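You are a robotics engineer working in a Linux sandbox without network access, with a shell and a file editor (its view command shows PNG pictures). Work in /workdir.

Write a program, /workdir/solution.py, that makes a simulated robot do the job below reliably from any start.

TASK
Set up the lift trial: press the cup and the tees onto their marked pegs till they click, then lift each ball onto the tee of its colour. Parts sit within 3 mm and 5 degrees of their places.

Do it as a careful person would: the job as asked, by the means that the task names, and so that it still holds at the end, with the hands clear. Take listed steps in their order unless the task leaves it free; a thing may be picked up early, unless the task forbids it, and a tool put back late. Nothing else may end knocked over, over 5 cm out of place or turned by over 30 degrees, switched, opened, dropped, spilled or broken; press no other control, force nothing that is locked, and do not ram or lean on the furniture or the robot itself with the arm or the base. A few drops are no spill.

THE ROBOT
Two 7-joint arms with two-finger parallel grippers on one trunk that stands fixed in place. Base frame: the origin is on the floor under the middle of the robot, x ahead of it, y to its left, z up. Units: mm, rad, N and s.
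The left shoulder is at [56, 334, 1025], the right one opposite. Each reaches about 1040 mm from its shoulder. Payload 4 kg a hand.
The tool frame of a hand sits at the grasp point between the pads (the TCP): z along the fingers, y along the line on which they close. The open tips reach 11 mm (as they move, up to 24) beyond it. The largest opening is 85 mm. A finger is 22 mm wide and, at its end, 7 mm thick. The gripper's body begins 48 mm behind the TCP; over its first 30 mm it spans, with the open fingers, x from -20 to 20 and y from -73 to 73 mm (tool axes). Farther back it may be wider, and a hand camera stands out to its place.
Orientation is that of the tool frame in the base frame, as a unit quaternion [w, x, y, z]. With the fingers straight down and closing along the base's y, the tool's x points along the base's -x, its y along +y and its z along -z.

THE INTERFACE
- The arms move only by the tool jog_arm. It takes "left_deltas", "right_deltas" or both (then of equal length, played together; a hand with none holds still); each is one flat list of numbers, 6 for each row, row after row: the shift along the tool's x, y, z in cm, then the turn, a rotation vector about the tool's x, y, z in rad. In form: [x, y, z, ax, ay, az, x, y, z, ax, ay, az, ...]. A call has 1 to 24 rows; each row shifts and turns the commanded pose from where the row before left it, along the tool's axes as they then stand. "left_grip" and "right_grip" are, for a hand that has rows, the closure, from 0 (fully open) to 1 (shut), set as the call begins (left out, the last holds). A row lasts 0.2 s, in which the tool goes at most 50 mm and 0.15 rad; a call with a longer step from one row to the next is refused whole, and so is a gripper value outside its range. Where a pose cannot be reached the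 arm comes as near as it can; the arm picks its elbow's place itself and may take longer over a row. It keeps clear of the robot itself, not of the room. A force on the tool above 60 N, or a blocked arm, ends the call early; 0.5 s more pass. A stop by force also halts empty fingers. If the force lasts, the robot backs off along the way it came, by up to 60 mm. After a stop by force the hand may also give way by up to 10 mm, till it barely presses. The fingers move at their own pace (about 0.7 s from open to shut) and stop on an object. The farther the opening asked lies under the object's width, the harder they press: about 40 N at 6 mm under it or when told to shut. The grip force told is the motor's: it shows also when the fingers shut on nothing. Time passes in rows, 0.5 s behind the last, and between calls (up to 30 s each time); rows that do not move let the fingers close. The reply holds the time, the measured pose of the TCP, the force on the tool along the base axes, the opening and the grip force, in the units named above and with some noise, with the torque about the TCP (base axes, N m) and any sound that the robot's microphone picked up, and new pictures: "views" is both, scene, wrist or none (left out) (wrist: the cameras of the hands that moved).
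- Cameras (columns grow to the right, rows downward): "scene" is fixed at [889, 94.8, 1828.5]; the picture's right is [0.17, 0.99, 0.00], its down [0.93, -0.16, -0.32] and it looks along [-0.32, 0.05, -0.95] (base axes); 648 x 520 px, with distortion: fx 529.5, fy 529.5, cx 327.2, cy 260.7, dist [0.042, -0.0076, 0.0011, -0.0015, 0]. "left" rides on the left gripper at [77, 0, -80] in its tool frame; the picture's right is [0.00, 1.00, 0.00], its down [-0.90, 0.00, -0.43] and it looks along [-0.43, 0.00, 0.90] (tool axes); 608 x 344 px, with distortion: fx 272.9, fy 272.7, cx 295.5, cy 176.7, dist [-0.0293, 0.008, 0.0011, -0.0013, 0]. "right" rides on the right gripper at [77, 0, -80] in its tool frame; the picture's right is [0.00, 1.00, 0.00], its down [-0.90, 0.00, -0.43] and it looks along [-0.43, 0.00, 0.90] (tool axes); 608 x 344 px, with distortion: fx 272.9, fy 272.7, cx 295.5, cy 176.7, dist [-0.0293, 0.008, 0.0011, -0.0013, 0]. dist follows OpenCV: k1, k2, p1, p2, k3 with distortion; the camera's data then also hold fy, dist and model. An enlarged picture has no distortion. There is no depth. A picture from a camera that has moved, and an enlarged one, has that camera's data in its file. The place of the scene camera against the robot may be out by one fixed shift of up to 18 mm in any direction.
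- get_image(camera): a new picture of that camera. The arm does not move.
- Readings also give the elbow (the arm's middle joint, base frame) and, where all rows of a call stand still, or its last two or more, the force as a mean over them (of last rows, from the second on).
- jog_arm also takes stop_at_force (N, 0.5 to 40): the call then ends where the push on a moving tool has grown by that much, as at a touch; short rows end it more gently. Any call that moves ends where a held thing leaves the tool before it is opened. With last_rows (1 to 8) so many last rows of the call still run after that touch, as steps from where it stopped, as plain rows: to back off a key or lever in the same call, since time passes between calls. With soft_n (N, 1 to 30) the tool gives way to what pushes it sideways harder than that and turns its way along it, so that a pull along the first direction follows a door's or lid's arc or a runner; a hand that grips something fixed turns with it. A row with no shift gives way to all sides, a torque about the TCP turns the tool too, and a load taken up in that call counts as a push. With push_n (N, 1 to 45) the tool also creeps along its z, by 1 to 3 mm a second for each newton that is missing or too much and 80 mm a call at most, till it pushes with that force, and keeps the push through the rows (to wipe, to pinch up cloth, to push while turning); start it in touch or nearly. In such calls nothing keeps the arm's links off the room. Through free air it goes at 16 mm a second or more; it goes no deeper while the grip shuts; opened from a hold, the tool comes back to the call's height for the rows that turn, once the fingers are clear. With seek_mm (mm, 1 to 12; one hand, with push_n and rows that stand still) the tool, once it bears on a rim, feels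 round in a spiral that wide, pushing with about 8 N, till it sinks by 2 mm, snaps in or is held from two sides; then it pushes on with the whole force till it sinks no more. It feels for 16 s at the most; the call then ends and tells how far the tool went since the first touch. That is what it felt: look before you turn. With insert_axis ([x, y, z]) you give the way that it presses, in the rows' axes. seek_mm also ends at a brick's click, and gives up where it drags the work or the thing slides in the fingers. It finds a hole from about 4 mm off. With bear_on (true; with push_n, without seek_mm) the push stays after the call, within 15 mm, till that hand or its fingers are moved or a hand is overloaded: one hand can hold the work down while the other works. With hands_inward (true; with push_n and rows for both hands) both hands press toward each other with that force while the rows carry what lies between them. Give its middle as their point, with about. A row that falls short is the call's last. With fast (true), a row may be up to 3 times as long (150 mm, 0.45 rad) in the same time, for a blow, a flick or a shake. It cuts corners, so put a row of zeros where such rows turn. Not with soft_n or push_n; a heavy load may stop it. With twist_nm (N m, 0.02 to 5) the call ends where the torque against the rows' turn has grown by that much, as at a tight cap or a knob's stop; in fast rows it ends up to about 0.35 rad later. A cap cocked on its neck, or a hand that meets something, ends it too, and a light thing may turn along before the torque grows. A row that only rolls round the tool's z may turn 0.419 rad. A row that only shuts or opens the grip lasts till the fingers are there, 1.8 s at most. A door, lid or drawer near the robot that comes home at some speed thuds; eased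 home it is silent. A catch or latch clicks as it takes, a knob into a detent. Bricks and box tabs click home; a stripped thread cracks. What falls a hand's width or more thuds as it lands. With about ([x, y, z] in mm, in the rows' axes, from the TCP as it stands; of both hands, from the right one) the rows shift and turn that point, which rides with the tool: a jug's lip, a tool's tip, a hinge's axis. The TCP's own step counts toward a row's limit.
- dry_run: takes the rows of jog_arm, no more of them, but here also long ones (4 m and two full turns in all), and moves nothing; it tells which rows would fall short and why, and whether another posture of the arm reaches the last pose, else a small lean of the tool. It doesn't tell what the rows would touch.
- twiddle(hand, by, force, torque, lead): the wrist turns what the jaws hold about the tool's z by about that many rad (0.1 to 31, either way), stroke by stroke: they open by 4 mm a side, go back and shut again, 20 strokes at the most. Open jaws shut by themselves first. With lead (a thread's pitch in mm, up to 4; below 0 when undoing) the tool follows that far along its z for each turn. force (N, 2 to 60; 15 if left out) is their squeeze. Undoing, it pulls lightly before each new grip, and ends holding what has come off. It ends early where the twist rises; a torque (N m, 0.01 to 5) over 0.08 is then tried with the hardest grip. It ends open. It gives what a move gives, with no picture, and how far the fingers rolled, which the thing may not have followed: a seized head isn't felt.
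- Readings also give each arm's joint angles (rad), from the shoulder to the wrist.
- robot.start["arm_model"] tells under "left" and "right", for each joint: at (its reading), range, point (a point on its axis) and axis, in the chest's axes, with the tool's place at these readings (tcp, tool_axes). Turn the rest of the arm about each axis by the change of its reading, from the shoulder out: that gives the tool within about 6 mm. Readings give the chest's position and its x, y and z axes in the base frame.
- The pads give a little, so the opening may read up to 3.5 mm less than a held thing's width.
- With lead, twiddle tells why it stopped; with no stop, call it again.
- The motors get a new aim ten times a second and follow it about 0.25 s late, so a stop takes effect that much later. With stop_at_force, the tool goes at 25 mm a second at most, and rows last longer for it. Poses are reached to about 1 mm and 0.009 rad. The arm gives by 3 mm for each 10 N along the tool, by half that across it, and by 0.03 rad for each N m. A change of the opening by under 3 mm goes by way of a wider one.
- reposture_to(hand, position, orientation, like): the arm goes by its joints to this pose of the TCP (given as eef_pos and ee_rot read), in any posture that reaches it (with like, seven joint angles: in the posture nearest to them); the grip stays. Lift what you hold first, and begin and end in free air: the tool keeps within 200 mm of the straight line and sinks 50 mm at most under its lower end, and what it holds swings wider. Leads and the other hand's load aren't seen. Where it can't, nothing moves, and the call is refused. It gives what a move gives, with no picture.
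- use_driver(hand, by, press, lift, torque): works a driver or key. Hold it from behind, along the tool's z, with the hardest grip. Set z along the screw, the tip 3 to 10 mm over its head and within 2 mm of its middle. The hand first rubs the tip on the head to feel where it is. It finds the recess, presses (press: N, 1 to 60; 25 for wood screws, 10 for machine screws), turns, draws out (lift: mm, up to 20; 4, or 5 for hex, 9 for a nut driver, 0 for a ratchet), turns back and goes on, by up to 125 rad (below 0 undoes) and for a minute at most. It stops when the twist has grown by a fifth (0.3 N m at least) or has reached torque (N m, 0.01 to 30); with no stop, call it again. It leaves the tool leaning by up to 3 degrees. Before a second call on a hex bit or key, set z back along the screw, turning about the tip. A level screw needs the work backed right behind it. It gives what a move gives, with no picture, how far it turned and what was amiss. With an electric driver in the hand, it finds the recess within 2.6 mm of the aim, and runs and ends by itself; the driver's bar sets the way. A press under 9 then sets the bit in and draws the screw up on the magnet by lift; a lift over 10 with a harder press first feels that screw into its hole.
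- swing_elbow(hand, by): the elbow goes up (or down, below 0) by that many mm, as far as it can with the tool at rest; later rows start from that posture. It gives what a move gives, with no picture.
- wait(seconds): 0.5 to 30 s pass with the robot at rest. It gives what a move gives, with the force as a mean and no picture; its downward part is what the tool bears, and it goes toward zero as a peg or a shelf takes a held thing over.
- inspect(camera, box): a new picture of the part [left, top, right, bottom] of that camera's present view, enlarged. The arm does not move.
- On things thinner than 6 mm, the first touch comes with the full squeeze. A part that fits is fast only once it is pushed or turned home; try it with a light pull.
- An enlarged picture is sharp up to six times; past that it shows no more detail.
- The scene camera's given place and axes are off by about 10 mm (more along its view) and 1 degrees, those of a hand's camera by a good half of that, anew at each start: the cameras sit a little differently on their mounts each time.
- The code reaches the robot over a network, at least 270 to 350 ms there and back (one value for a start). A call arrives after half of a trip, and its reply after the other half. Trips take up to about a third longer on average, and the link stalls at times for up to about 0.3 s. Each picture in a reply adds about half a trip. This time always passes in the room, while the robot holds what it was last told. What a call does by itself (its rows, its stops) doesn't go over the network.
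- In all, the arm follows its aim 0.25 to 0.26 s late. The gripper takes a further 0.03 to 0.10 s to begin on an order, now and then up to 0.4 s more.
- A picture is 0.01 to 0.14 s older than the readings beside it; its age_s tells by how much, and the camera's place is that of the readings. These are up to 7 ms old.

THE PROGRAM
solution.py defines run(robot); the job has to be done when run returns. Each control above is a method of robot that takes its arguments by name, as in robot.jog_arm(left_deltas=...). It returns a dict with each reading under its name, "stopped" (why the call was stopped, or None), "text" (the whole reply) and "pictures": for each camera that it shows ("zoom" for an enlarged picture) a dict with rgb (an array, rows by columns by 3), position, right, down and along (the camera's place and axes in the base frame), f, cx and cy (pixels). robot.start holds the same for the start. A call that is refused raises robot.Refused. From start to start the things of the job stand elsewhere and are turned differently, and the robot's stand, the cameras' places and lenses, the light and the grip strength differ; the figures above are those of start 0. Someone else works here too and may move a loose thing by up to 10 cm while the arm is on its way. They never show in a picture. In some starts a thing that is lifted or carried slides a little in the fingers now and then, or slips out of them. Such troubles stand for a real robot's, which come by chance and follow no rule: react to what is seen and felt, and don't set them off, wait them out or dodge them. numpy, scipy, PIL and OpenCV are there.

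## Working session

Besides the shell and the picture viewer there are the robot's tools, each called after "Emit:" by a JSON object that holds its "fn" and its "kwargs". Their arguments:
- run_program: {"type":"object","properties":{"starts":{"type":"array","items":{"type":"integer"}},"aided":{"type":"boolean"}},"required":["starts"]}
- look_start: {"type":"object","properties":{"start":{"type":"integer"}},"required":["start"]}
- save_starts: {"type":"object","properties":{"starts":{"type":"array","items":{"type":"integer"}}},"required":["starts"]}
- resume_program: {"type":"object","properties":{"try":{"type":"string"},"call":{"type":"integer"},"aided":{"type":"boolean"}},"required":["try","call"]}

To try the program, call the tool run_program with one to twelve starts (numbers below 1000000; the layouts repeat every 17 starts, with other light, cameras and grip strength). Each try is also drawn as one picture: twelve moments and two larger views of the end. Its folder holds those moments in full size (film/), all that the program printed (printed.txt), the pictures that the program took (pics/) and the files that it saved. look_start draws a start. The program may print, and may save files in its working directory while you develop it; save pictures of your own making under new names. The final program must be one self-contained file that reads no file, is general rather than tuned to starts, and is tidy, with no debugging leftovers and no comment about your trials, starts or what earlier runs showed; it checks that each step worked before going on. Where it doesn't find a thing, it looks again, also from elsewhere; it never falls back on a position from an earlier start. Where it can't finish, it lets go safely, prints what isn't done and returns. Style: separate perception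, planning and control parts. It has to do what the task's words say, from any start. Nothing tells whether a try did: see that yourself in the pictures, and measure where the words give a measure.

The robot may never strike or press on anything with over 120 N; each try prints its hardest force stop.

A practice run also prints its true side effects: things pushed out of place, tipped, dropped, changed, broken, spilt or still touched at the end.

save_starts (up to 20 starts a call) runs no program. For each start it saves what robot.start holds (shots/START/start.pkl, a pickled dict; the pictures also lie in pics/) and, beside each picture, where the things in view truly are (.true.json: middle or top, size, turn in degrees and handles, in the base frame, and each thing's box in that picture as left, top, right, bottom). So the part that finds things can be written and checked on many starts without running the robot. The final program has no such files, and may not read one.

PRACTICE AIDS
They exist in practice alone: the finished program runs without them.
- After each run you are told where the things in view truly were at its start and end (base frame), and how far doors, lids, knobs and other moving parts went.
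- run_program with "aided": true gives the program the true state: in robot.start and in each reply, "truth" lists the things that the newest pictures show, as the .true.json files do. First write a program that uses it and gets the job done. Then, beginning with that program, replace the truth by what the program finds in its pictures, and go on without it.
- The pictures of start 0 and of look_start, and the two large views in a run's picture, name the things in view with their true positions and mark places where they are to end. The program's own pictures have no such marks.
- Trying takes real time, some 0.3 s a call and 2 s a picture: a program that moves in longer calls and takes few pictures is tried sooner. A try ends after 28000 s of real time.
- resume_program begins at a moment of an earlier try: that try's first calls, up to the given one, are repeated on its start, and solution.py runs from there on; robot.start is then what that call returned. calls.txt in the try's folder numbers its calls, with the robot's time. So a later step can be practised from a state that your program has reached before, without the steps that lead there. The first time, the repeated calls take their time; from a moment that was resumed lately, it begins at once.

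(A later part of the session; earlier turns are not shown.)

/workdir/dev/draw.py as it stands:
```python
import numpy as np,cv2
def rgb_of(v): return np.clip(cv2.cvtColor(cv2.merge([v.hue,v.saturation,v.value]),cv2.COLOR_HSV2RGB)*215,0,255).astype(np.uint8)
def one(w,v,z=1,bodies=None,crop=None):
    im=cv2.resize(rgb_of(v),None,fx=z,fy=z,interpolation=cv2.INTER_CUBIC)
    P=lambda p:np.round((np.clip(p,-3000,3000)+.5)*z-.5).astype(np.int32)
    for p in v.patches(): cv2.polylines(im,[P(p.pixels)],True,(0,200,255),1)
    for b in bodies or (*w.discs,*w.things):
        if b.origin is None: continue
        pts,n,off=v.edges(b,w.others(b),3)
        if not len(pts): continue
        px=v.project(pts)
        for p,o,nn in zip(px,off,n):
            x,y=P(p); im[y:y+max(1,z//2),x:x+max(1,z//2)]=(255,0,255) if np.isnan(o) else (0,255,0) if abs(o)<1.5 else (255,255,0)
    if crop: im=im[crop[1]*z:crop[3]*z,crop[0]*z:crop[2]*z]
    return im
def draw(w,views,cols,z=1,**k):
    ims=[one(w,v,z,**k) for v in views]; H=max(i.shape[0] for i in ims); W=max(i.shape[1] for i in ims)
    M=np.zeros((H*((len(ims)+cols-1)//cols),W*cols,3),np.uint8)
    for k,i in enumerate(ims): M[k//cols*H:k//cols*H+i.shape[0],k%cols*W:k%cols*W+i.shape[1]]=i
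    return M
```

```bash
cd /workdir; sed -n 860,1250p src/main.py
```

```text
# ======================================================================================
# Planning: poses and routes that are in reach and keep clear of things
# ======================================================================================

WRIST_SETBACK = 309  # from the wrist's joint to the grasp point
ARM_SPAN = (350, 715)  # from the shoulder to the wrist's joint
CAMERA_PLACE = np.array([77.0, 0.0, -80.0])
CAMERA_SIGHT = np.array([-0.43, 0.0, 0.90])
WORK_TILT = 30
UPRIGHT_TILTS = (10, 72)  # the tilts at which a hand may stand a thing up
TRAVEL_HEIGHT = 228  # over the table: the fingers pass over a ball on the tallest tee
HOVER = 50  # over a grasp: the fingers are above the thing
FINGER_WIDTH, FINGERTIP_MARGIN = 22, 2.5
SPARE_OPENING = 13
LEAST_CLEARANCE, AMPLE_CLEARANCE = 1.5, 10


def make_pose(position, heading, tilt):
    return np.array([*position, heading, tilt], float)


def raised(pose, rise):
    return pose + (0, 0, rise, 0, 0)


def tool_axes(pose):
    ahead, tilt = level_direction(pose[3]), math.radians(pose[4])
    return np.column_stack([math.cos(tilt) * ahead + math.sin(tilt) * UP, (ahead[1], -ahead[0], 0),
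                            math.sin(tilt) * ahead - math.cos(tilt) * UP])


def finger_reach(opening):
    """How far the fingertips stand beyond the grasp point."""
    return np.interp(opening, (28, 40, 56, 70, 85), (24, 22.5, 20, 16, 11))


def hand_boxes(opening):
    """Boxes round the half of a hand that has y > 0, in tool axes: lower and upper bounds of x, y and z."""
    pad, tip = opening / 2, finger_reach(opening)
    return np.array([(-11, 11, pad, pad + 7, tip - 6, tip),
                     (-11, 11, pad, pad + 14, tip - 37, tip - 6),
                     (-19, 19, pad, pad + 20, tip - 50, tip - 36),
                     (-14, 14, pad, pad + 34, tip - 60, tip - 42),
                     (-15, 15, pad, pad / 2 + 55, tip - 80, tip - 55),
                     (-20, 20, 0, 71, tip - 104, tip - 72),
                     (-20, 20, 0, 42, -100, -48),
                     (-40, 40, 0, 40, -320, -100),
                     (-59, -35, 0, 22, -121, -81),
                     (35, 98, 0, 18, -125, -79),
                     (30, 82, 0, 52, -180, -135)], float).reshape(-1, 3, 2)


def hand_solids(pose_axes, position, opening):
    corners = [np.array(list(itertools.product(*box))) for box in hand_boxes(opening)]
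    return [position + (box * (1, side, 1)) @ pose_axes.T for box in corners for side in (1, -1)]


def within_reach(shoulder, pose):
    """The pose, shifted on its level as far as the arm's length asks."""
    arm = pose[:3] - WRIST_SETBACK * tool_axes(pose)[:, 2] - shoulder
    length = np.clip(norm(arm), *ARM_SPAN)
    wanted = unit(arm[:2]) * math.sqrt(max(length ** 2 - arm[2] ** 2, 0))
    return pose + (*(wanted - arm[:2]), 0, 0, 0)


def in_reach(shoulder, *poses):
    return all(norm(within_reach(shoulder, pose) - pose) < 0.1 for pose in poses)


def between(start, end, step, turn=8.0):
    """Poses after the start up to the end, at most a step and a turn (degrees) apart."""
    count = math.ceil(max(norm((end - start)[:3]) / step, norm((end - start)[3:]) / turn, 1))
    return [start + (end - start) * (index + 1) / count for index in range(count)]


def crossing(shoulder, start, end, step):
    return [within_reach(shoulder, pose) for pose in between(start, end, step)]


def high_route(shoulder, start, end, table):
    """Up, across above everything, and down."""
    ends = [within_reach(shoulder, raised(pose, max(table + TRAVEL_HEIGHT - pose[2], 0))) for pose in (start, end)]
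    return [ends[0], *crossing(shoulder, *ends, 42), end]


def viewpoint(shoulder, target, turn, tilt, table):
    """A pose at travel height whose camera looks at the target, turned that far from the arm's line."""
    pose = make_pose(target, heading_of(target - shoulder) + turn, tilt)
    place, sight = tool_axes(pose) @ CAMERA_PLACE, tool_axes(pose) @ CAMERA_SIGHT
    pose[:3] += sight * (table + TRAVEL_HEIGHT + place[2] - target[2]) / sight[2] - place
    return within_reach(shoulder, pose)


def lean_along(axis, heading):
    """How many degrees an axis leans from upright toward a heading."""
    return math.degrees(math.atan2(axis @ level_direction(heading), axis[2]))


class Grasp(NamedTuple):
    """A way to take a thing: one of its grips, the height that the fingertips stay above, and the hand's attitude."""

    level: float
    width: float
    floor: float
    heading: float
    tilt: float

    def point(self, thing):
        return thing.origin + self.level * thing.axis

    def pose(self, thing):
        """The pads on the grip, drawn back as far as the fingertips need."""
        pose, tilt = make_pose(self.point(thing), self.heading, self.tilt), math.radians(self.tilt)
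        room = pose[2] - self.floor - FINGER_WIDTH / 2 * abs(math.sin(tilt))
        pose[:3] -= max(6, finger_reach(self.width) - room / math.cos(tilt)) * tool_axes(pose)[:, 2]
        return pose


def release_pose(hold, place, heading, lean=0):
    """The pose that puts the foot of a held thing (given in tool axes) on a place, with that lean."""
    tilt = math.degrees(math.atan2(hold.axis[0], -hold.axis[2])) - lean
    return make_pose(place - hold.moved(tool_axes(make_pose(place, heading, tilt)), 0).foot, heading, tilt)


class Planner:
    """Plans the handling of one thing, held where it has a given width, by one arm among all the other things."""

    def __init__(self, world, shoulder, thing, width):
        self.world, self.shoulder, self.thing, self.width = world, shoulder, thing, width
        self.obstacles = world.obstacles(thing)

    def clearance(self, pose, hold=None):
        """The gap from the hand, and from its load if given, to the nearest thing; 0 if it meets the table."""
        axes, boxes = tool_axes(pose), hand_boxes(self.width + SPARE_OPENING)
        lowest = pose[2] + np.minimum(*(boxes * axes[2, :, None]).T).sum(axis=0).min()
        points = (self.obstacles - pose[:3]) @ axes
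        folded = np.column_stack([points[:, 0], abs(points[:, 1]), points[:, 2]])
        folded = folded[folded[:, 1] < 100, None]
        gaps = norm(folded - np.clip(folded, boxes[..., 0], boxes[..., 1]), axis=2)
        gap = min(gaps.min(initial=AMPLE_CLEARANCE + 2), hold.distance(points).min() if hold else math.inf)
        return gap if lowest > self.world.table + LEAST_CLEARANCE else 0

    def merit(self, pose, hold=None):
        """How good a pose is for coming straight down to it and going straight up; None if it won't do."""
        if not in_reach(self.shoulder, pose, raised(pose, HOVER)):
            return None
        gap = min(self.clearance(raised(pose, rise), hold) for rise in (0, 20, 45, 75, 115))
        turn = abs(pose[3] - heading_of(pose[:3] - self.shoulder))
        return gap - 0.03 * turn if gap > LEAST_CLEARANCE and turn < 150 else None

    def headings(self, place, most_turn=100):
        return heading_of(place - self.shoulder) + np.arange(-most_turn, most_turn + 1, 10)

    def grasps(self, level):
        """The grasps at one level of the thing that are worth trying. A part that stands on its head is taken
        so that it can be laid down; one that lies against the board may be pinched from above the board's top."""
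        thing, world = self.thing, self.world
        height = thing.origin[2] + level * thing.axis[2]
        floor = max(height - self.width / 2, world.table) + FINGERTIP_MARGIN
        if thing.upright and not isinstance(thing, Ball):
            floor = thing.origin[2] + FOOT_HEIGHT + FINGERTIP_MARGIN
        if thing.on_end:
            headings, tilts = self.headings(thing.middle), (15, WORK_TILT, 45) if thing.upright else (-35, 55)
        else:
            headings, tilts = heading_of(thing.axis) + np.arange(-360, 361, 180), range(-40, 41, 10)
        grasps = [Grasp(level, self.width, floor, *attitude) for attitude in itertools.product(headings, tilts)]
        shallow = world.board.origin[2] + FINGERTIP_MARGIN
        if not thing.on_end and floor < shallow < height + 1:
            grasps += [Grasp(level, self.width, shallow, heading, 0) for heading in headings]
        return grasps

    def rated_grasps(self, level):
        """Merits and grasps, the best first: a deep grasp counts for more, as does one that stands the thing up."""
        thing, rated = self.thing, []
        for grasp in self.grasps(level):
            merit = self.merit(grasp.pose(thing))
            if merit is not None:
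                final_tilt = grasp.tilt + lean_along(thing.axis, grasp.heading)
                stands = UPRIGHT_TILTS[0] < final_tilt < UPRIGHT_TILTS[1] and level == thing.grips[0][0]
                merit -= 0.2 * abs(final_tilt - WORK_TILT) if stands else 30 + 0.1 * abs(grasp.tilt - WORK_TILT)
                merit -= 3 * max(7 - (grasp.point(thing)[2] - grasp.floor), 0)
                rated.append((merit, grasp))
        return sorted(rated, reverse=True)

    def releases(self, hold, place, lean=0, on_table=False):
        """Poses for putting the held thing on a place, the best first."""
        rated = []
        for heading in self.headings(place, 140 if lean else 100):
            pose = release_pose(hold, place, heading, lean)
            merit = self.merit(pose, hold if on_table else None) if -45 < pose[4] < UPRIGHT_TILTS[1] else None
            if merit is not None and (not lean or self.can_be_stood_up(hold.moved(tool_axes(pose), pose[:3]))):
                rated.append((merit, pose))
        return [pose for _, pose in sorted(rated, key=lambda pair: -pair[0])]

    def can_be_stood_up(self, lying):
        bearing = heading_of(lying.middle - self.shoulder)
        heading = bearing + (heading_of(lying.axis) - bearing + 180) % 360 - 180
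        grasp = Grasp(*lying.grips[0], lying.foot[2] + FINGERTIP_MARGIN, heading, -WORK_TILT)
        return (self.merit(grasp.pose(lying)) or 0) > 3

    def set_downs(self, hold, near):
        """Poses for putting the held thing on bare table: standing, or else lying so that it can be stood up."""
        lying = math.copysign(90, hold.axis[0])
        for lean, radius in ((0, self.thing.radius + 30), (lying, self.thing.height / 2 + 20)):
            for spot in self.world.free_spots(near, radius)[:30]:
                yield from self.releases(hold, spot + 8 * UP, lean, on_table=True)[:1]

    def is_open(self, route, hold):
        """Whether the hand and its load pass along a route with room to spare."""
        return all(self.clearance(pose, hold) >= AMPLE_CLEARANCE
                   and hold.moved(tool_axes(pose), pose[:3]).foot[2] > self.world.table + 25 for pose in route)

    def stages(self, release):
        """Offsets from the release, the best first, at which the hand's camera shows both the load and the board."""
        far, near = self.thing.radius + 65, 2.6 * self.thing.radius + 5
        stands = ((far, 0), (far, 35), (far, -35), (near, 0), (near, 35), (near, -35), (far, 70), (far, -70))
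        return [make_pose(-back * level_direction(release[3] + swing), 0, 0) for back, swing in stands]

    def low_route(self, hold, start, release, stops):
        """Up, across as low as is clear to one of the stops (offsets from the release), on and down; empty if there
        is no such way. It rather keeps in front of the board, where a falling load would not bounce away."""
        corner = self.world.board.in_front(start[:3], self.thing.radius + 15)[:2]
        for rise in range(25, 260, 15):
            top = raised(start, rise)
            over = raised(release, max(top[2] - release[2], PEG_HEIGHT + MOST_SAG + 2))
            for stop in over + np.array(stops) if self.is_open([top, over], hold) else ():
                to_corner, from_corner = norm(corner - top[:2]), norm(corner - stop[:2])
                straight = top + (stop - top) * to_corner / (to_corner + from_corner + 1)
                for via in np.array([*corner, *straight[2:]]), straight:
                    route = [top, *crossing(self.shoulder, top, via, 20), *crossing(self.shoulder, via, stop, 20)]
                    if self.is_open(between(stop, over, 15) + route[::-1], hold):
                        return route + [over, release]
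        return []


def grasp_options(world, arms, working, thing):
    """Pairs of an arm and a grasp for taking a thing, the best first. A standing thing is held at its upper end.
    A grasp from which the arm can reach the goal counts for more, one far over on the other arm's side for less."""
    grips = thing.grips[:1] if thing.upright else thing.grips[-1:] if thing.on_end else thing.grips
    rated = []
    for arm, (level, width) in itertools.product(arms, grips):
        planner = Planner(world, arm.shoulder, thing, width)
        for merit, grasp in planner.rated_grasps(level)[:4]:
            pose = grasp.pose(thing)
            hold = thing.moved(tool_axes(pose).T, -tool_axes(pose).T @ pose[:3])
            merit += 15 * bool(planner.releases(hold, world.goal(thing))) + 2 * (arm is working)
            merit -= 0.05 * max(-np.sign(arm.shoulder[1]) * pose[1] - 120, 0)
            rated.append((merit, (arm, grasp)))
    return [option for _, option in sorted(rated, key=lambda pair: -pair[0])]


# ======================================================================================
# Control: moving an arm and its gripper, and checking what comes of it
# ======================================================================================

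FULL_OPENING = 85
MOST_ROWS = 24
STILL = [0.0] * 6
EASY_POSTURE = [0.0, 0.0, 0.0, 2.0, 0.0, 0.6, 0.0]
EMPTY_STEP, LOADED_STEP = 45, 22  # mm a row
EMPTY_GAP = 10  # no part of the kit is as thin as this
TOUCH_FORCE, PULL_FORCE, BEARING_FORCE, BUMP_FORCE = 2.5, 3, 3, 8


class Setback(Exception):
    """A step did not work out; the job looks again and tries anew."""


class Arm:
    """One arm with its gripper and what that holds."""

    def __init__(self, robot, side):
        self.robot, self.side = robot, side
        model = robot.start["arm_model"][side]
        self.shoulder = np.array(robot.start["chest position"]) + (*model["point"][0][:2], 0)
        self.roll_sense = -np.sign(np.dot(model["axis"][6], model["tool_axes"][2]))
        self.park_pose = make_pose(self.shoulder + (440, np.sign(self.shoulder[1]) * 100, 0), 0, WORK_TILT)
        self.load = self.hold = None  # the held thing, and a copy of it in tool axes
        self.held_width = None
        self.clicked = False  # whether a click has been heard since the load was taken
        self.read(robot.start)

    def read(self, reply):
        self.position = np.array(reply[f"{self.side}_eef_pos"], float)
        self.axes = Rotation.from_quat(np.roll(reply[f"{self.side}_ee_rot"], -1)).as_matrix()
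        self.gap = reply[f"{self.side}_finger_gap"]
        self.borne = reply[f"{self.side}_wrist_force"][2] > BEARING_FORCE  # whether it rests on something
        self.elbow = np.array(reply[f"{self.side}_elbow"], float)
        joints = reply[f"{self.side}_joint angles"]
        self.wound_up = abs(joints[4]) > math.pi / 2
        about = heading_of(self.position - self.shoulder) + 25 * self.roll_sense * np.sign(joints[6])
        heading = about + (heading_of(self.axes[:, 1]) + 90 - about + 180) % 360 - 180
        self.pose = make_pose(self.position, heading, math.degrees(math.atan2(self.axes[2, 0], -self.axes[2, 2])))

    def solids(self):
        """Convex solids that enclose the hand and the arm's links."""
        joints = self.shoulder, self.elbow, self.position - WRIST_SETBACK * self.axes[:, 2]
        knob = 72 * np.vstack([circle(axis, 8) for axis in np.eye(3)])
        links = [np.vstack([joints[index] + knob, joints[index + 1] + knob]) for index in (0, 1)]
        return links + hand_solids(self.axes, self.position, self.gap)

    def fingertips(self):
        tips = [(0, side * (self.gap / 2 + 3), finger_reach(self.gap)) for side in (1, -1)]
        return self.position + np.array(tips) @ self.axes.T

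    def rows(self, poses):
        """The rows of jog_arm that lead through the poses."""
        rows, position, axes = [], self.position, self.axes
        for pose in poses:
            turn = Rotation.from_matrix(axes.T @ tool_axes(pose)).as_rotvec()
            rows.append([*(axes.T @ (pose[:3] - position) / 10), *turn])
            position, axes = pose[:3], tool_axes(pose)
        return rows

    def deltas(self, rows):
        return {f"{self.side}_deltas": [float(value) for row in rows for value in row]}

    def jog(self, rows, opening=None, **options):
        if opening is not None:
            options[f"{self.side}_grip"] = 1 - opening / FULL_OPENING
        try:
            reply = self.robot.jog_arm(**self.deltas(rows), **options)
        except self.robot.Refused as refusal:
            raise Setback(f"a move was refused: {refusal}") from refusal
        self.read(reply)
        if self.load:
            self.clicked |= any(sound in str(reply.get("heard")) for sound in ("snap", "click"))
            self.load.take_place_of(self.hold.moved(self.axes, self.position))
            if self.gap < EMPTY_GAP or "left the tool" in (reply["stopped"] or ""):
                lost = self.load
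                lost.lose()
                self.let_go()
                raise Setback(f"the {lost.name} slipped out of the fingers")
        return reply

    def can_follow(self, route):
        picks = np.unique(np.linspace(0, len(route) - 1, MOST_ROWS).round().astype(int))
        try:
            return "short" not in self.robot.dry_run(**self.deltas(self.rows([route[i] for i in picks])))["text"]
        except self.robot.Refused:
            return False

    def follow(self, route, opening=None, **options):
        """Moves through the poses, with a rest before the last leg."""
        poses = [self.pose]
        for index, pose in enumerate(route):
            last_leg = index and index == len(route) - 1 and norm(pose - poses[-1]) > 1
            poses += poses[-1:] * bool(last_leg) + between(poses[-1], pose, LOADED_STEP if self.load else EMPTY_STEP)
        rows = self.rows(poses[1:])
        for first in range(0, len(rows), MOST_ROWS):
            stopped = self.jog(rows[first:first + MOST_ROWS], opening, **options)["stopped"]
            if stopped:
                raise Setback(f"the {self.side} hand was stopped: {stopped}")
        if norm(self.position - route[-1][:3]) > 12:
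            raise Setback(f"the {self.side} hand fell short")

    def unwind(self):
        """Takes the easy posture, which leaves the joints room both ways, with the hand where it is."""
        orientation = np.roll(Rotation.from_matrix(self.axes).as_quat(), 1)
        with contextlib.suppress(self.robot.Refused):
            self.read(self.robot.reposture_to(hand=self.side, position=self.position.tolist(),
                                              orientation=orientation.tolist(), like=EASY_POSTURE))

    def trim(self, pose, tolerance):
        """Shifts the hand till its grasp point, or the foot of its load, is where the pose would have it."""
        point = self.hold.origin if self.load else np.zeros(3)
        for _ in range(4):
            error = pose[:3] + tool_axes(pose) @ point - self.position - self.axes @ point
            if norm(error) < tolerance or self.borne:
                break
            self.jog([[*(self.axes.T @ error / 10), 0, 0, 0], STILL])

    def descend(self, pose):
        """Goes down to a pose; tells whether it met something on the way."""
        reply = self.jog(self.rows(between(self.pose, pose, LOADED_STEP)), stop_at_force=BUMP_FORCE)
        return bool(reply["stopped"]) or self.borne

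    def creep(self, rise, force):
        """Goes slowly up or down; tells whether it met that force on the way."""
        count = min(math.ceil(abs(rise) / 1.5), MOST_ROWS)
        row = [*(self.axes[2] * rise / count / 10), 0, 0, 0]
        return bool(self.jog([row] * count, stop_at_force=force)["stopped"])

    def press(self, seek, force):
        """Feels for the peg and presses the load down on it."""
        self.jog([STILL] * 4, push_n=force, seek_mm=seek, insert_axis=list(map(float, -self.axes[2])))

    def load_is_fast(self):
        """Whether the load resists a light pull. The first of the two pulls may only take off what was pressing."""
        return all(self.creep(6, PULL_FORCE) for _ in range(2))
```

```bash
cd /workdir; sed -n 1250,1620p src/main.py
```

```text
    def note_hold(self):
        self.hold = self.load.moved(self.axes.T, -self.axes.T @ self.position)

    def grip(self, thing, width):
        self.jog([STILL], opening=0)
        if abs(self.gap - width) > 3:
            self.jog([STILL], opening=min(max(self.gap, width) + SPARE_OPENING, FULL_OPENING))
            thing.lose()
            raise Setback(f"the fingers did not close on the {thing.name} as they should")
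        self.load, self.held_width, self.clicked = thing, width, False
        self.note_hold()
        self.hold = self.hold.squared()

    def let_go(self):
        self.load = None
        self.jog([STILL], opening=self.held_width + SPARE_OPENING)

    def release(self):
        """Opens the fingers and lifts them off the thing."""
        self.let_go()
        self.follow([raised(self.pose, HOVER)])


# ======================================================================================
# The job
# ======================================================================================

# Looks at a place: the hand's turn and tilt, and how far beyond the place its camera aims.
CALIBRATION_LOOKS = ((0, 15, -90), (45, 35, 90), (0, 50, -90), (-45, 35, 90))
SEARCH_LOOKS = ((-25, 25, 0), (25, 40, 0))
REVIEW_LOOKS = ((20, 40, 0), (-10, 55, 0))
SEARCH_PLACES = ((700, 0), (700, -300), (700, 300), (850, 300), (850, 0), (850, -300), (700, -520), (700, 520))
PRESSES = ((4, 14), (9, 22))  # how widely to feel for a peg and how hard to press; a hard press makes the fingers slide
ROUNDS, ATTEMPTS, DRY_RUNS = 3, 7, 10


class Job:
    """The steps of the task, their checks, and what to do when one fails."""

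    def __init__(self, robot):
        self.robot = robot
        self.arms = [Arm(robot, side) for side in ("right", "left")]
        self.cameras = {name: Camera(name) for name in ("right", "left", "scene")}
        self.world = World()
        self.working = None  # the arm that is not parked
        self.postponed = set()  # things that are left for the next round

    def do(self):
        world = self.world
        self.survey()
        for _ in range(ROUNDS):
            for part in world.parts:
                self.persist(part)
            if all(part.placed for part in world.parts):
                for ball in world.balls:
                    self.persist(ball)
            self.guarded(self.review)
            if not self.undone():
                break

    def undone(self):
        return [thing.name for thing in self.world.things if not thing.placed]

    def persist(self, thing):
        for _ in range(ATTEMPTS):
            if thing.placed or thing in self.postponed:
                break
            self.guarded(self.put_in_place, thing)
        self.world.snags.clear()

    def postpone(self, thing, reason):
        print(f"The {thing.name} is left for later: {reason}.")
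        self.postponed.add(thing)

    def guarded(self, step, *arguments):
        """Does a step; after a setback it frees the hand, lets things come to rest and gives None."""
        try:
            return step(*arguments)
        except Setback as setback:
            print(f"Setback: {setback}.")
            self.free_hand()
            self.robot.wait(seconds=1.5)
            return None

    # Getting about

    def use(self, arm):
        if self.working not in (arm, None):
            self.park(self.working)
        self.working = arm

    def travel(self, arm, pose, opening):
        self.use(arm)
        route = high_route(arm.shoulder, arm.pose, pose, self.world.table)
        if route[0][2] > arm.position[2] + 15:
            arm.follow(route[:1])
        arm.follow(route[1:], opening)

    def park(self, arm):
        self.travel(arm, arm.park_pose, FULL_OPENING)
        arm.unwind()
        self.working = None

    def arm_for(self, place):
        return min(self.arms, key=lambda arm: norm(place - arm.shoulder) - 120 * (arm is self.working))

    def can_go(self, arm, route):
        self.use(arm)
        return bool(route) and arm.can_follow(route)

    # Looking

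    def view(self, name):
        solids = [solid for arm in self.arms for solid in arm.solids()]
        return View(self.robot.get_image(camera=name)["pictures"][name], self.cameras[name], solids)

    def look_at(self, arm, place, looks):
        self.use(arm)
        views = []
        for turn, tilt, beyond in looks:
            target = place + beyond * level_direction(heading_of(place - arm.shoulder))
            pose = viewpoint(arm.shoulder, target, turn, tilt, self.world.table)
            if arm.can_follow(high_route(arm.shoulder, arm.pose, pose, self.world.table)):
                self.travel(arm, pose, FULL_OPENING)
            views.append(self.view(arm.side))
        return views

    def search_places(self, hint):
        places = [np.array([x, y, self.world.table]) for x, y in SEARCH_PLACES]
        return places if hint is None else [hint] + sorted(places, key=lambda place: norm(place - hint))

    def survey(self):
        """Finds the board, corrects the cameras by it, and finds the things of the job."""
        for arm in self.arms:
            self.guarded(self.park, arm)
        board = self.world.spot_board(self.view("scene"))
        if not any(self.guarded(self.calibrate_at, place) for place in self.search_places(board and board.middle)):
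            raise Setback("the board was not found")

    def calibrate_at(self, place):
        views = []
        for arm in reversed(self.arms):
            views += self.look_at(arm, place, CALIBRATION_LOOKS)
            self.park(arm)
        return self.world.calibrate(views, self.view("scene"))

    def hunt(self, body):
        """Looks for a lost body where it was last seen and then all over the table; tells whether it was found."""
        world = self.world
        if self.working:
            self.park(self.working)
        world.overview = self.view("scene")
        world.update([world.overview])
        for place in self.search_places(body.hint):
            world.update(self.look_at(self.arm_for(place), place, SEARCH_LOOKS) + [self.view("scene")])
            if not body.lost:
                return True
        return False

    def account_for_all(self):
        """Makes sure that nothing is unaccounted for before a hand goes down among the things."""
        if self.world.board.lost and not self.hunt(self.world.board):
            raise Setback("the board was not found again")
        for thing in self.world.things:
            if thing.lost and thing not in self.postponed and not self.hunt(thing):
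                self.postpone(thing, "it is nowhere to be seen")

    def review(self):
        """Looks over the work from two sides, and then with the hands out of the way."""
        world = self.world
        self.postponed.clear()
        views = self.look_at(self.arm_for(world.board.middle), world.board.middle, REVIEW_LOOKS)
        self.park(self.working)
        world.update(views + [self.view("scene")])

    # Handling

    def put_in_place(self, thing):
        if self.working and self.working.wound_up:
            self.park(self.working)
        self.account_for_all()
        if thing.placed or thing.lost:
            return
        if not self.world.goal_is_free(thing):
            self.postpone(thing, "something lies on its place")
            return
        option = self.choose_grasp(thing) or self.choose_after_a_look(thing)
        if not option:
            self.postpone(thing, "there is no way to take it")
            return
        arm, grasp = option
        self.pick(arm, thing, grasp)
        if not self.world.is_at_goal(thing) and not self.carry(arm):
            self.set_down(arm)
        elif isinstance(thing, Ball):
            self.seat_ball(arm)
        else:
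            self.click_home(arm)

    def planner(self, arm):
        return Planner(self.world, arm.shoulder, arm.load, arm.held_width)

    def choose_grasp(self, thing):
        """The best arm and grasp that can be carried out, or None."""
        for arm, grasp in grasp_options(self.world, self.arms, self.working, thing)[:DRY_RUNS]:
            pose = grasp.pose(thing)
            if self.can_go(arm, high_route(arm.shoulder, arm.pose, raised(pose, HOVER), self.world.table) + [pose]):
                return arm, grasp
        return None

    def choose_after_a_look(self, thing):
        self.world.update(self.look_at(self.arm_for(thing.middle), thing.middle, SEARCH_LOOKS))
        self.park(self.working)
        return None if thing.lost else self.choose_grasp(thing)

    def pick(self, arm, thing, grasp):
        """Takes a thing, looking at it from above and again between the fingers."""
        self.travel(arm, raised(grasp.pose(thing), HOVER), grasp.width + SPARE_OPENING)
        grasp = self.check_grasp(arm, thing, grasp, [self.view(arm.side), self.view("scene")], turning=True)
        arm.trim(raised(grasp.pose(thing), HOVER), 1.5)
        try:
            arm.follow([grasp.pose(thing)], stop_at_force=BUMP_FORCE)
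        except Setback:
            self.world.snags.append(arm.fingertips())
            raise
        arm.trim(grasp.pose(thing), 1.5)
        self.check_grasp(arm, thing, grasp, [self.view(arm.side)], turning=False)
        arm.trim(grasp.pose(thing), 1.5)
        arm.grip(thing, grasp.width)

    def check_grasp(self, arm, thing, grasp, views, turning):
        """The grasp, corrected by new pictures; a setback if they show that it no longer holds."""
        world, expected = self.world, copy.copy(thing)
        world.update(views)
        if thing.lost or not world.refine(thing, views[0], turning):
            if not thing.lost:
                thing.lose()
            raise Setback(f"the {thing.name} is not seen where it was")
        if norm(grasp.point(thing) - grasp.point(expected)) > 12 or thing.axis @ expected.axis < 0.95:
            raise Setback(f"the {thing.name} has moved")
        if not thing.on_end:
            grasp = grasp._replace(heading=grasp.heading + (heading_of(thing.axis) - grasp.heading + 90) % 180 - 90)
        if Planner(world, arm.shoulder, thing, grasp.width).clearance(grasp.pose(thing)) < LEAST_CLEARANCE / 2:
            raise Setback(f"something is in the way of the {thing.name}")
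        return grasp

    def carry(self, arm):
        """Brings the load just short of its goal and measures both; tells whether there was a way."""
        planner = self.planner(arm)
        for release in planner.releases(arm.hold, self.world.goal(arm.load))[:DRY_RUNS]:
            route = planner.low_route(arm.hold, arm.pose, release, planner.stages(release))
            if self.can_go(arm, route):
                arm.follow(route[:-2])
                self.measure_for_release(arm)
                return True
        return False

    def measure_hold(self, arm, view):
        if not self.world.refine_held(arm.load, view, arm.position, arm.axes):
            raise Setback(f"the {arm.load.name} does not sit in the fingers as it should")
        arm.note_hold()

    def measure_for_release(self, arm):
        world, thing = self.world, arm.load
        goal = world.goal(thing)
        views = [self.view(arm.side), self.view("scene")]
        self.measure_hold(arm, views[0])
        world.update(views, held=thing)
        if not world.board.lost:
            world.fit_board(views[:1])
        if world.board.lost or norm(world.goal(thing) - goal) > 8:
            raise Setback("the board has moved")

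    def line_up(self, arm, rise):
        """Brings the foot of the load exactly that far over its goal; False if it touches sooner, as it will
        after sliding in the fingers."""
        pose = raised(release_pose(arm.hold, self.world.goal(arm.load), arm.pose[3]), rise)
        over = raised(pose, max(arm.position[2] - pose[2], 0))
        arm.follow([over])
        arm.trim(over, 2.5)
        if arm.descend(pose):
            return False
        arm.trim(pose, 0.8)
        return True

    def is_home(self, arm):
        """Whether the held part is on its peg by two of three signs: it has clicked, is down, resists a pull."""
        signs = arm.clicked, arm.load.origin[2] < self.world.goal(arm.load)[2] + PEG_HEIGHT / 2
        return all(signs) or any(signs) and arm.load_is_fast()

    def click_home(self, arm):
        """Presses a part onto its peg; if that fails, measures again and feels more widely."""
        world, part = self.world, arm.load
        for press in PRESSES:
            if not world.is_at_goal(part):
                self.line_up(arm, PEG_HEIGHT + 3)
            if not arm.clicked:
                arm.press(*press)
            if self.is_home(arm):
                part.placed = True
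                part.take_place_of(world.at_goal(part))
                arm.release()
                return
            print(f"The {part.name} is not home yet.")
            arm.clicked = False
            rise = world.goal(part)[2] + PEG_HEIGHT + 4 - part.origin[2]
            arm.follow([raised(arm.pose, rise)], stop_at_force=BUMP_FORCE)
            if press == PRESSES[-1] or not self.carry(arm):
                break
        raise Setback(f"the {part.name} does not go onto its peg")

    def seat_ball(self, arm):
        """Lowers a ball till its tee bears it, lets go, and looks whether it stays."""
        world, ball = self.world, arm.load
        if not self.line_up(arm, 6):
            self.measure_hold(arm, self.view(arm.side))
            if not world.is_at_goal(ball):
                raise Setback(f"the {ball.name} met something on its way down")
        arm.creep(-15, TOUCH_FORCE)
        ball.placed = True
        ball.take_place_of(world.at_goal(ball))
        arm.release()
        world.update([self.view(arm.side)])

    def set_down(self, arm):
        """Puts the load on bare table, to be taken anew. It may hang lower than is known."""
        planner, sagging = self.planner(arm), arm.hold.lowered(MOST_SAG, arm.axes[2])
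        for release in itertools.islice(planner.set_downs(arm.hold, arm.load.middle), DRY_RUNS):
            route = planner.low_route(sagging, arm.pose, release, [np.zeros(5)])
            if self.can_go(arm, route):
                arm.follow(route[:-2] + [raised(release, 15)])
                self.lower_and_release(arm)
                return
        raise Setback(f"there is no free place for the {arm.load.name}")

    def lower_and_release(self, arm):
        thing = arm.load
        while not arm.creep(-30, TOUCH_FORCE) and thing.foot[2] > self.world.table - 10:
            pass
        try:
            arm.release()
        finally:
            thing.lose()

    def free_hand(self):
        """Leaves the working hand empty and above the things, as gently as can be done."""
        arm = self.working
        for way in (self.set_down, self.lower_and_release):
            if arm and arm.load:
                try:
                    way(arm)
                except Setback as setback:
                    print(f"Setback: {setback}.")
        if arm and arm.position[2] < self.world.table + TRAVEL_HEIGHT - HOVER:
            try:
                arm.follow([within_reach(arm.shoulder, raised(arm.pose, HOVER))])
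            except Setback as setback:
                print(f"Setback: {setback}.")


def run(robot):
    job = Job(robot)
    job.guarded(job.do)
    if job.working:
        job.guarded(job.park, job.working)
    undone = job.undone()
    print("Not in place: " + ", ".join(undone) + "." if undone else "The lift trial is set up.")
```

```bash
cd /workdir; cat dev/rp.py; cat dev/regress.py; cat dev/tl.sh; ls runs | tail -15; dev/tl.sh 032_start213 0 400 170 | sed -n 1,110p
```

```text
import sys,pickle,glob,time; sys.path.insert(0,'/workdir/src'); sys.path.insert(0,'/workdir/dev')
from main import *
import main
from PIL import Image
from draw import draw,one
np.set_printoptions(precision=2,suppress=True,linewidth=200)
class Replay:
    def __init__(s,run):
        s.dir=run if '/' in run else glob.glob(f'/workdir/runs/{run}')[0]; s.T=pickle.load(open(s.dir+'/trace.pkl','rb')); s.cams={n:Camera(n) for n in ('right','left','scene')}
        s.files={n:sorted((f for f in glob.glob(f'{s.dir}/pics/*_{n}.png') if not f.split('/')[-1].startswith('000')),key=lambda f:int(f.split('/')[-1].split('_')[0])) for n in s.cams}
    def file(s,i):
        v=s.T['views'][i]; k=sum(u['cam']==v['cam'] for u in s.T['views'][:i]); return s.files[v['cam']][k]
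    def view(s,i):
        v=s.T['views'][i]; pic=dict(v['pic'],rgb=np.array(Image.open(s.file(i)).convert('RGB')))
        c=s.cams[v['cam']]; c.whites=list(v['whites'][:-1]); x=View(pic,c,v['solids']); x.id=i; return x
    def event(s,n,mounts=True):
        e=s.T['events'][n]; w=World(); B={b.name:b for b in (w.board,*w.discs,*w.things)}
        for k,(o,a,p,h) in e['state'].items(): b=B[k]; b.origin,b.axis,b.placed,b.hint=o,a,p,h
        w.table=e['table']
        if mounts:
            for k,m in e['mounts'].items(): s.cams[k].mount=m.copy()
        def dec(x):
            if isinstance(x,list): return [dec(y) for y in x]
            if isinstance(x,tuple) and len(x)==2 and isinstance(x[0],str): return s.view(x[1]) if x[0]=='view' else B[x[1]] if x[0]=='body' else s.cams[x[1]]
            return x
        s.B=B; s.e=e
        if e['name']=='refine' and isinstance(e['args'][1],list): e['args'][1]=e['args'][1][0]
        return w,[dec(x) for x in e['args']],{k:dec(x) for k,x in e['kw'].items()}
    def events(s,name): return [i for i,e in enumerate(s.T['events']) if e['name']==name]
def ms(c): return c.mount*[1,1,1,1000,1000,1000]
"""Replays the perception events of saved runs; reports crashes and things that end far from the truth."""
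from rp import *
import traceback
runs=sorted(d for p in sys.argv[2:] for d in glob.glob('/workdir/runs/'+p))[int(sys.argv[1])::2]
for d in runs:
    R=Replay(d); t0=time.process_time(); notes=[]
    first=R.events('update')[0]
    for n,e in enumerate(R.T['events']):
        if e['name'] not in ('update','refine','refine_held') or n==first or (e['name']=='refine_held' and len(e['args'])!=4): continue
        w,a,k=R.event(n); before={b.name:(b.lost,b.placed) for b in w.things}; old={b.name:b.origin for b in w.things}
        try: r=getattr(w,e['name'])(*a,**k)
        except Exception: notes.append((n,traceback.format_exc()[-300:])); continue
        if r is False: notes.append((n,e['name'],'False'))
        if w.board.lost: notes.append((n,'board lost'))
        for b in w.things:
            t=R.e['truth'].get(b.name)
            if b.lost and not before[b.name][0]: notes.append((n,b.name,'lost'))
            elif not b.lost and b.origin is not old[b.name] and t and not b.placed and norm(b.middle-t['centre'])>5: notes.append((n,b.name,'off',np.round(b.middle-t['centre']).tolist()))
            elif before[b.name][1] and not b.placed: notes.append((n,b.name,'unplaced'))
    print(d.split('/')[-1],round(time.process_time()-t0),notes,flush=True)
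#!/bin/bash
# tl.sh run from to : trace lines for calls from..to
awk -v a=$2 -v b=$3 '{s=$0; sub(/^\[ */,"",s); n=s+0; if(n>=a&&n<=b) print}' /workdir/runs/$1/trace.txt | grep -v fit_board | sed -E "s/'(left|right)_grip'/g/; s/'stop_at_force'/saf/; s/ q $//; s/(None )+/- /g" | cut -c1-${4:-230}
031_start221
031_start222
031_start223
032_start213
032_start220
032_start222
032_start223
032_start300
032_start301
032_start302
032_start303
032_start304
032_start305
032_start306
032_start307
[  1 t=  5.5] jog right 24 {g: 0.0} [500.3, -430.1, 1024.6] gap 85.4 F [-0.2, 0.5, -0.4] q [-0.4, -0.2, 0.6, 0.5]
[  2 t=  7.2] reposture_to right [500.3, -430.0, 1024.6] [-0.49, 0.072, -0.157, 2.004, -0.284, 0.59, 0.538]
[  3 t= 12.9] jog left 24 {g: 0.0} [499.4, 430.5, 1025.3] gap 85.0 F [0.4, -0.3, 0.1] q [-0.4, -0.2, 0.6, 0.5]
[  4 t= 14.5] reposture_to left [499.5, 430.4, 1025.3] [-0.613, 0.073, -0.284, 2.004, -0.265, 0.585, 0.522]
[  7 t= 18.9] jog left 12 {g: 0.0} [675.9, 36.4, 960.8] gap 85.0 F [0.8, 0.6, 0.6] q [-0.2, 0.2, 1.1, -0.1]
[ 10 t= 22.3] jog left 8 {g: 0.0} [756.8, -54.7, 956.3] gap 85.0 F [0.0, 0.4, 0.3] q [0.2, 0.4, 1.2, -1.1]
[ 13 t= 26.2] jog left 7 {g: 0.0} [566.6, 87.3, 959.4] gap 85.0 F [0.7, -0.6, -0.2] q [0.8, 0.8, -0.4, -0.9]
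[ 16 t= 30.7] jog left 7 {g: 0.0} [793.5, 30.8, 956.3] gap 85.0 F [0.0, -0.5, -0.8] q [0.6, 2.1, -1.4, -1.9]
[ 18 t= 34.9] jog left 13 {g: 0.0} [497.8, 429.9, 1023.1] gap 85.0 F [-0.3, 0.0, -0.3] q [1.3, 2.6, -0.7, -2.3]
[ 19 t= 47.1] reposture_to left [497.8, 429.4, 1022.8] [-0.4, 0.065, -0.056, 2.018, -0.312, 0.586, 0.559]
[ 21 t= 50.8] jog right 12 {g: 0.0} [675.0, -39.2, 957.9] gap 85.4 F [-0.4, -0.5, -1.1] q [-0.2, 0.2, 1.1, -0.1]
[ 24 t= 54.3] jog right 8 {g: 0.0} [798.6, -28.9, 958.2] gap 85.4 F [-0.7, 0.6, -1.0] q [-0.6, 0.1, 1.2, 1.0]
[ 27 t= 58.3] jog right 7 {g: 0.0} [567.4, -90.9, 957.4] gap 85.4 F [-0.4, 0.5, -0.4] q [-0.3, -0.4, -0.3, 0.4]
[ 30 t= 63.2] jog right 7 {g: 0.0} [754.1, 54.5, 957.5] gap 85.4 F [-0.5, -0.6, 0.6] q [1.3, -0.8, 1.3, -0.8]
[ 32 t= 67.9] jog right 15 {g: 0.0} [501.5, -429.8, 1024.1] gap 85.4 F [0.4, 0.6, 0.0] q [1.4, -0.6, 0.7, 0.9]
[ 33 t= 72.8] reposture_to right [501.6, -429.8, 1024.5] [-0.349, 0.07, -0.012, 2.004, -0.297, 0.593, 0.541]
[ 34 t= 72.8] ev5 update - 69.8s red ball:[1.0, -0.6, -0.4] yellow ball:[0.3, 0.5, 0.7] green ball:[0.5, -0.6, -0.3] blue ball:[-0.1, 1.0, 0.6] purple ball:[0.3, -0.3, 0.
[ 34 t= 72.8] ev0 calibrate True 80.4s board:[3.8, -0.1, 1.1] axis [0.01, -1.0, 0.0] true tilt 0 table 730.8 match 0.94 0.99 scene [11.7, 13.1, -7.4][0.0025, -0.0046, -0.
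[ 34 t= 72.8] ===== cup
[ 36 t=106.5] jog right 10 {g: 0.19} [620.7, -261.9, 838.4] gap 69.0 F [0.2, 0.1, 0.1] q [-0.2, -0.2, 0.1, 0.5]
[ 38 t=106.5] ev7 update - 0.2s  | board 0.95 | 0.89 0.96 0.93 0.91 0.91 0.83 0.97 0.91 0.82 0.89 0.66
[ 38 t=106.5] ev8 refine True 0.1s cup:[0.0, 1.3, 0.8] match 1.00 moved [-1.0, 0.5, 0.1]
[ 39 t=109.3] jog right 2 {} [619.3, -261.3, 840.1] gap 69.0 F [0.1, 0.4, 0.0]
[ 40 t=112.2] jog right 2 {saf: 8} [619.1, -261.9, 788.6] gap 69.0 F [0.0, -0.1, 0.1]
[ 41 t=112.2] ev9 update - 0.1s  | board - | - 1.00 - 0.75 0.86 0.63
[ 41 t=112.2] ev10 refine True 0.1s cup:[0.0, 1.4, 0.8] match 1.00 moved [-0.0, 0.1, 0.0]
[ 42 t=114.9] jog right 1 {g: 1.0} [619.1, -261.9, 789.1] gap 55.6 F [0.1, 0.3, -0.8]
[ 44 t=119.8] jog right 11 {} [688.7, -230.2, 889.9] gap 55.6 F [0.6, 0.3, 0.5] q [0.6, -0.2, 0.4, -0.3]
[ 46 t=119.8] ev11 refine_held True 0.4s cup:[-0.2, 1.6, -0.1] match 0.97 moved [-1.7, -1.5, -0.2] axis [0.013, 0.001, 1.0]
[ 46 t=119.8] ev12 update - 0.2s  | board 0.98 | 0.89 0.95 0.92 0.90 0.91 0.97 0.96 0.92 0.95 0.89 None
[ 47 t=123.5] jog right 5 {} [742.3, -156.2, 889.2] gap 55.6 F [0.5, 0.4, -1.0]
[ 48 t=127.1] jog right 4 {saf: 8} [741.0, -157.2, 830.7] gap 0.0 F [1.5, 0.5, 1.2] q  heard: snap stopped in row 4 (right hand): the force on the tool changed by as much
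[ 49 t=128.8] jog right 1 {g: 0.19} [741.3, -157.1, 832.3] gap 69.6 F [-0.3, 0.2, -0.5]
[ 49 t=128.8] PRINT Setback: the cup slipped out of the fingers.
[ 50 t=130.0] jog right 2 {} [741.2, -156.0, 881.7] gap 69.6 F [0.9, -0.5, -0.6]
[ 51 t=132.4] ===== cup
[ 52 t=133.6] jog right 2 {} [740.6, -156.5, 957.2] gap 68.9 F [1.1, 0.5, -0.7]
[ 53 t=136.5] jog right 10 {g: 0.0} [498.7, -429.2, 1024.1] gap 85.2 F [-1.1, 0.7, 0.6] q [0.5, -0.4, 0.6, 0.6]
[ 54 t=139.4] reposture_to right [498.5, -429.2, 1023.6] [-0.466, 0.065, -0.133, 2.016, -0.29, 0.578, 0.541]
[ 55 t=139.4] ev14 update - 4.0s  | board 0.97 | 0.89 0.96 0.91 0.91 0.91 ? 0.96 0.93 0.94 0.98 0.96
[ 57 t=147.4] jog right 10 {g: 0.0} [712.9, -149.2, 961.2] gap 85.2 F [0.1, -0.4, 0.7] q [0.2, 0.1, 0.8, -0.6]
[ 60 t=150.8] jog right 8 {g: 0.0} [680.0, -208.9, 959.2] gap 85.2 F [-0.3, 0.1, 0.0] q [-0.8, 0.1, 0.4, 0.6]
[ 62 t=150.8] ev15 update - 13.6s  | board 0.97 | 0.89 0.95 0.93 0.91 0.90 ? 0.98 0.94 0.92 0.95 0.82
[ 64 t=168.7] jog right 9 {g: 0.0} [670.5, -286.7, 957.3] gap 85.2 F [-0.1, -0.2, 0.0] q [0.2, 0.2, 0.7, -0.6]
[ 67 t=172.2] jog right 8 {g: 0.0} [613.7, -344.8, 958.5] gap 85.2 F [-0.3, 0.8, 1.5] q [-0.9, 0.2, 0.3, 0.6]
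[ 69 t=172.2] ev16 update - 13.7s  | board 0.88 | 0.90 0.96 0.92 0.91 0.91 ? 0.94 0.92 0.92 0.92 0.87
[ 71 t=190.6] jog right 10 {g: 0.0} [668.8, -2.0, 959.6] gap 85.2 F [0.0, -0.3, -0.1] q [0.1, 0.2, 0.9, -0.7]
[ 74 t=193.9] jog right 8 {g: 0.0} [641.0, -76.2, 959.1] gap 85.2 F [-1.1, 0.2, -0.1] q [-0.8, 0.2, 0.4, 0.5]
[ 76 t=193.9] ev17 update - 11.1s  | board 0.98 | 0.84 0.96 0.91 0.94 0.87 ? 0.94 0.94 0.93 0.97 0.87
[ 78 t=209.8] jog right 11 {g: 0.0} [820.9, -287.2, 957.0] gap 85.2 F [-1.0, 0.3, -0.1] q [0.1, 0.2, 1.1, -0.6]
[ 81 t=213.1] jog right 8 {g: 0.0} [764.7, -342.7, 960.2] gap 85.2 F [0.1, 0.2, -0.8] q [-0.7, 0.1, 0.5, 0.6]
[ 83 t=213.1] ev18 update - 11.5s  | board 0.82 | 0.89 0.96 0.92 0.90 0.91 ? 0.98 0.92 0.96 0.94 0.95
[ 85 t=229.2] jog right 9 {g: 0.0} [792.5, -11.4, 958.3] gap 85.2 F [1.3, 0.2, 0.4] q [0.0, 0.2, 1.2, -0.6]
[ 88 t=232.6] jog right 8 {g: 0.0} [786.3, -71.9, 959.2] gap 85.2 F [1.0, -0.5, -0.7] q [-0.6, 0.1, 0.6, 0.6]
[ 90 t=232.6] ev19 update - 8.6s  | board 0.98 | 0.85 0.94 0.89 0.94 0.91 ? 0.93 0.91 0.91 0.98 0.96
[ 92 t=246.4] jog right 13 {g: 0.0} [675.4, -498.1, 958.0] gap 85.2 F [0.6, 0.1, -0.1] q [0.3, 0.1, 0.8, -0.6]
[ 95 t=249.8] jog right 8 {g: 0.0} [606.5, -533.0, 959.7] gap 85.2 F [0.6, -0.3, -0.3] q [-0.8, 0.1, 0.3, 0.6]
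[ 97 t=249.8] ev20 update - 9.1s  | board 0.97 | 0.89 0.95 0.91 0.91 0.91 ? 0.96 0.92 0.93 0.94 0.94
[ 98 t=262.0] jog right 5 {g: 0.0} [498.6, -427.2, 1025.6] gap 85.2 F [-0.7, -0.3, 1.4]
[ 99 t=264.7] reposture_to right [498.9, -427.6, 1025.8] [-0.614, 0.07, -0.293, 2.007, -0.265, 0.581, 0.513]
[101 t=267.4] jog left 7 {g: 0.0} [670.5, 316.2, 960.5] gap 85.0 F [-0.1, -0.3, -0.5] q [-0.2, -0.2, 0.7, 0.7]
[104 t=270.9] jog left 8 {g: 0.0} [612.2, 264.7, 956.8] gap 85.0 F [-0.3, -0.5, 0.4] q [1.0, -0.1, 0.3, -0.5]
[106 t=270.9] ev21 update - 8.5s  | board 0.92 | 0.94 0.85 0.96 0.78 0.91 ? 0.95 0.93 0.94 0.98 0.96
[108 t=283.6] jog left 8 {g: 0.0} [820.7, 313.8, 961.0] gap 85.0 F [0.3, 0.1, -0.4] q [-0.0, -0.2, 1.1, 0.6]
[111 t=287.0] jog left 8 {g: 0.0} [762.4, 263.5, 958.1] gap 85.0 F [0.5, 0.0, -0.1] q [0.7, -0.1, 0.5, -0.6]
[113 t=287.0] ev22 update - 7.8s  | board 0.92 | 0.96 0.75 0.97 0.78 0.93 ? 0.94 0.90 0.94 0.98 0.95
[115 t=298.8] jog left 8 {g: 0.0} [667.7, 525.7, 957.8] gap 85.0 F [-0.9, -0.2, 0.0] q [-0.1, -0.3, 0.8, 0.7]
[118 t=302.2] jog left 8 {g: 0.0} [629.1, 455.3, 958.4] gap 85.0 F [0.1, -0.4, 0.1] q [1.0, -0.2, 0.3, -0.4]
[120 t=302.2] ev23 update - 5.9s  | board 0.94 | 0.87 0.82 0.90 0.75 0.85 ? 0.96 0.92 0.94 0.98 0.96
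[120 t=302.2] PRINT The cup is left for later: it is nowhere to be seen.
[120 t=302.2] ===== red tee
[122 t=315.7] jog left 16 {g: 0.52} [641.3, 10.4, 822.3] gap 41.7 F [1.0, -0.7, -0.5] q [0.6, -0.3, 0.4, -0.4]
[124 t=315.7] ev24 update - 6.2s  | board 0.75 | 0.90 0.96 0.91 0.91 0.91 ? 0.90 0.71 0.96 0.98 0.96
[124 t=315.7] ev25 refine True 0.1s red tee:[0.4, -1.0, 0.3] match 0.98 moved [0.2, -0.9, 0.4]
[125 t=324.5] jog left 2 {} [640.6, 6.1, 820.7] gap 41.7 F [0.1, 0.2, 0.2]
[126 t=327.3] jog left 2 {saf: 8} [641.1, 6.4, 770.9] gap 41.7 F [0.6, 0.8, 0.1]
[127 t=327.3] ev26 update - 0.2s  | board 0.64 | - ? 0.95 0.71 0.95 - None
[127 t=327.3] ev27 refine True 0.1s red tee:[0.5, -0.8, 0.3] match 0.95 moved [0.1, 0.2, 0.0]
[128 t=329.7] jog left 1 {g: 1.0} [641.1, 6.0, 771.6] gap 27.6 F [-0.8, -0.4, 0.2]
[130 t=333.9] jog left 10 {} [691.2, 80.6, 827.0] gap 27.6 F [-0.5, 0.6, 0.4] q [0.2, -0.2, 0.3, 0.0]
[132 t=333.9] ev28 refine_held True 0.2s red tee:[0.6, -0.7, -0.8] match 0.93 moved [-0.5, 0.8, 1.4] axis [-0.004, 0.007, 1.0]
[132 t=333.9] ev29 update - 4.9s  | board 0.80 | 0.92 - 0.92 - 0.90 ? 0.93 0.67 0.95 0.98 0.95
[133 t=342.1] jog left 4 {} [736.9, 144.1, 825.1] gap 27.6 F [-0.3, -0.2, -0.9]
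[134 t=343.9] jog left 2 {saf: 8} [736.6, 146.1, 800.1] gap 27.6 F [0.1, -0.7, -0.5]
[135 t=345.2] jog left 2 {} [738.2, 144.6, 799.0] gap 27.6 F [-0.4, 0.6, 0.3]
[136 t=348.4] jog left 4 {'push_n': 14, 'seek_mm': 4} [737.9, 144.9, 782.7] gap 27.6 F [-0.3, 0.2, 0.7] q  the left tool went since the first touch: [-0.5, 0.3, -0.8] hea
[137 t=349.6] jog left 1 {g: 0.52} [737.8, 145.0, 782.5] gap 41.5 F [-0.2, 0.7, 0.6]
[138 t=350.8] jog left 2 {} [736.9, 143.4, 832.7] gap 41.5 F [-0.1, 0.8, -0.5]
[138 t=350.8] ===== yellow tee
[140 t=354.8] jog left 3 {} [737.7, 143.8, 959.3] gap 41.5 F [-0.1, 0.2, 1.0]
[141 t=357.1] jog left 7 {g: 0.52} [650.0, 89.1, 842.6] gap 41.5 F [-0.4, 0.4, -0.3] q [0.0, -0.1, 0.2, 0.1]
[143 t=357.1] ev31 update - 5.2s  | board 0.97 | 0.90 0.67 0.91 0.85 0.82 ? 0.85 0.86 0.96 0.98 0.95
[143 t=357.1] ev32 refine True 0.1s yellow tee:[0.5, -0.9, 0.8] match 0.97 moved [0.2, -1.1, 0.5]
[144 t=364.9] jog left 2 {} [645.5, 86.7, 841.4] gap 41.5 F [-0.1, 0.1, 0.4]
[145 t=366.2] jog left 2 {} [646.7, 87.9, 842.5] gap 41.5 F [-1.0, -0.8, 0.1]
[146 t=369.0] jog left 2 {saf: 8} [646.9, 86.9, 791.6] gap 41.5 F [0.3, -0.2, -0.1]
[147 t=369.0] ev33 update - 0.2s  | board 0.94 | - ? 0.83 0.95 0.95 - None
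[147 t=369.0] ev34 refine True 0.1s yellow tee:[0.5, -0.7, 0.8] match 0.96 moved [-0.0, 0.3, 0.0]
[148 t=371.3] jog left 1 {g: 1.0} [646.4, 86.6, 792.6] gap 27.7 F [0.4, 0.6, 0.2]
[150 t=373.9] jog left 6 {} [663.8, 111.9, 838.2] gap 27.7 F [-1.3, 0.2, -0.1] q [0.1, -0.1, 0.2, 0.1]
[152 t=373.9] ev35 refine_held True 0.2s yellow tee:[0.3, -1.1, 0.3] match 0.98 moved [-1.8, 0.4, 0.2] axis [0.003, -0.005, 1.0]
[152 t=373.9] ev36 update - 4.3s  | board 0.97 | 0.93 0.70 0.92 - 0.82 ? 0.89 0.98 0.96 0.98 0.95
[153 t=381.7] jog left 4 {} [740.9, 87.5, 836.4] gap 27.7 F [0.7, -0.4, -0.6]
[154 t=383.2] jog left 1 {saf: 8} [743.3, 85.7, 823.1] gap 27.0 F [0.3, 0.8, 4.0] q  heard: snap
[155 t=384.6] jog left 4 {saf: 3} [743.1, 85.6, 823.1] gap 27.0 F [2.0, 0.1, 0.3] q  stopped in row 3 (left hand): the force on the tool changed by as much as was asked; 
[156 t=385.8] jog left 4 {saf: 3} [743.1, 85.6, 823.1] gap 27.0 F [4.2, -0.4, 0.0] q  stopped in row 2 (left hand): the force on the tool changed by as much as was asked;
[157 t=387.0] jog left 1 {g: 0.52} [741.3, 86.7, 823.1] gap 40.8 F [-0.5, -0.3, -0.9]
[158 t=388.3] jog left 2 {} [740.1, 85.7, 873.3] gap 40.8 F [-0.8, 0.1, -0.5]
[158 t=388.3] ===== green tee
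[160 t=391.8] jog left 2 {} [742.0, 87.5, 959.6] gap 40.8 F [0.9, -0.6, -0.5]
```

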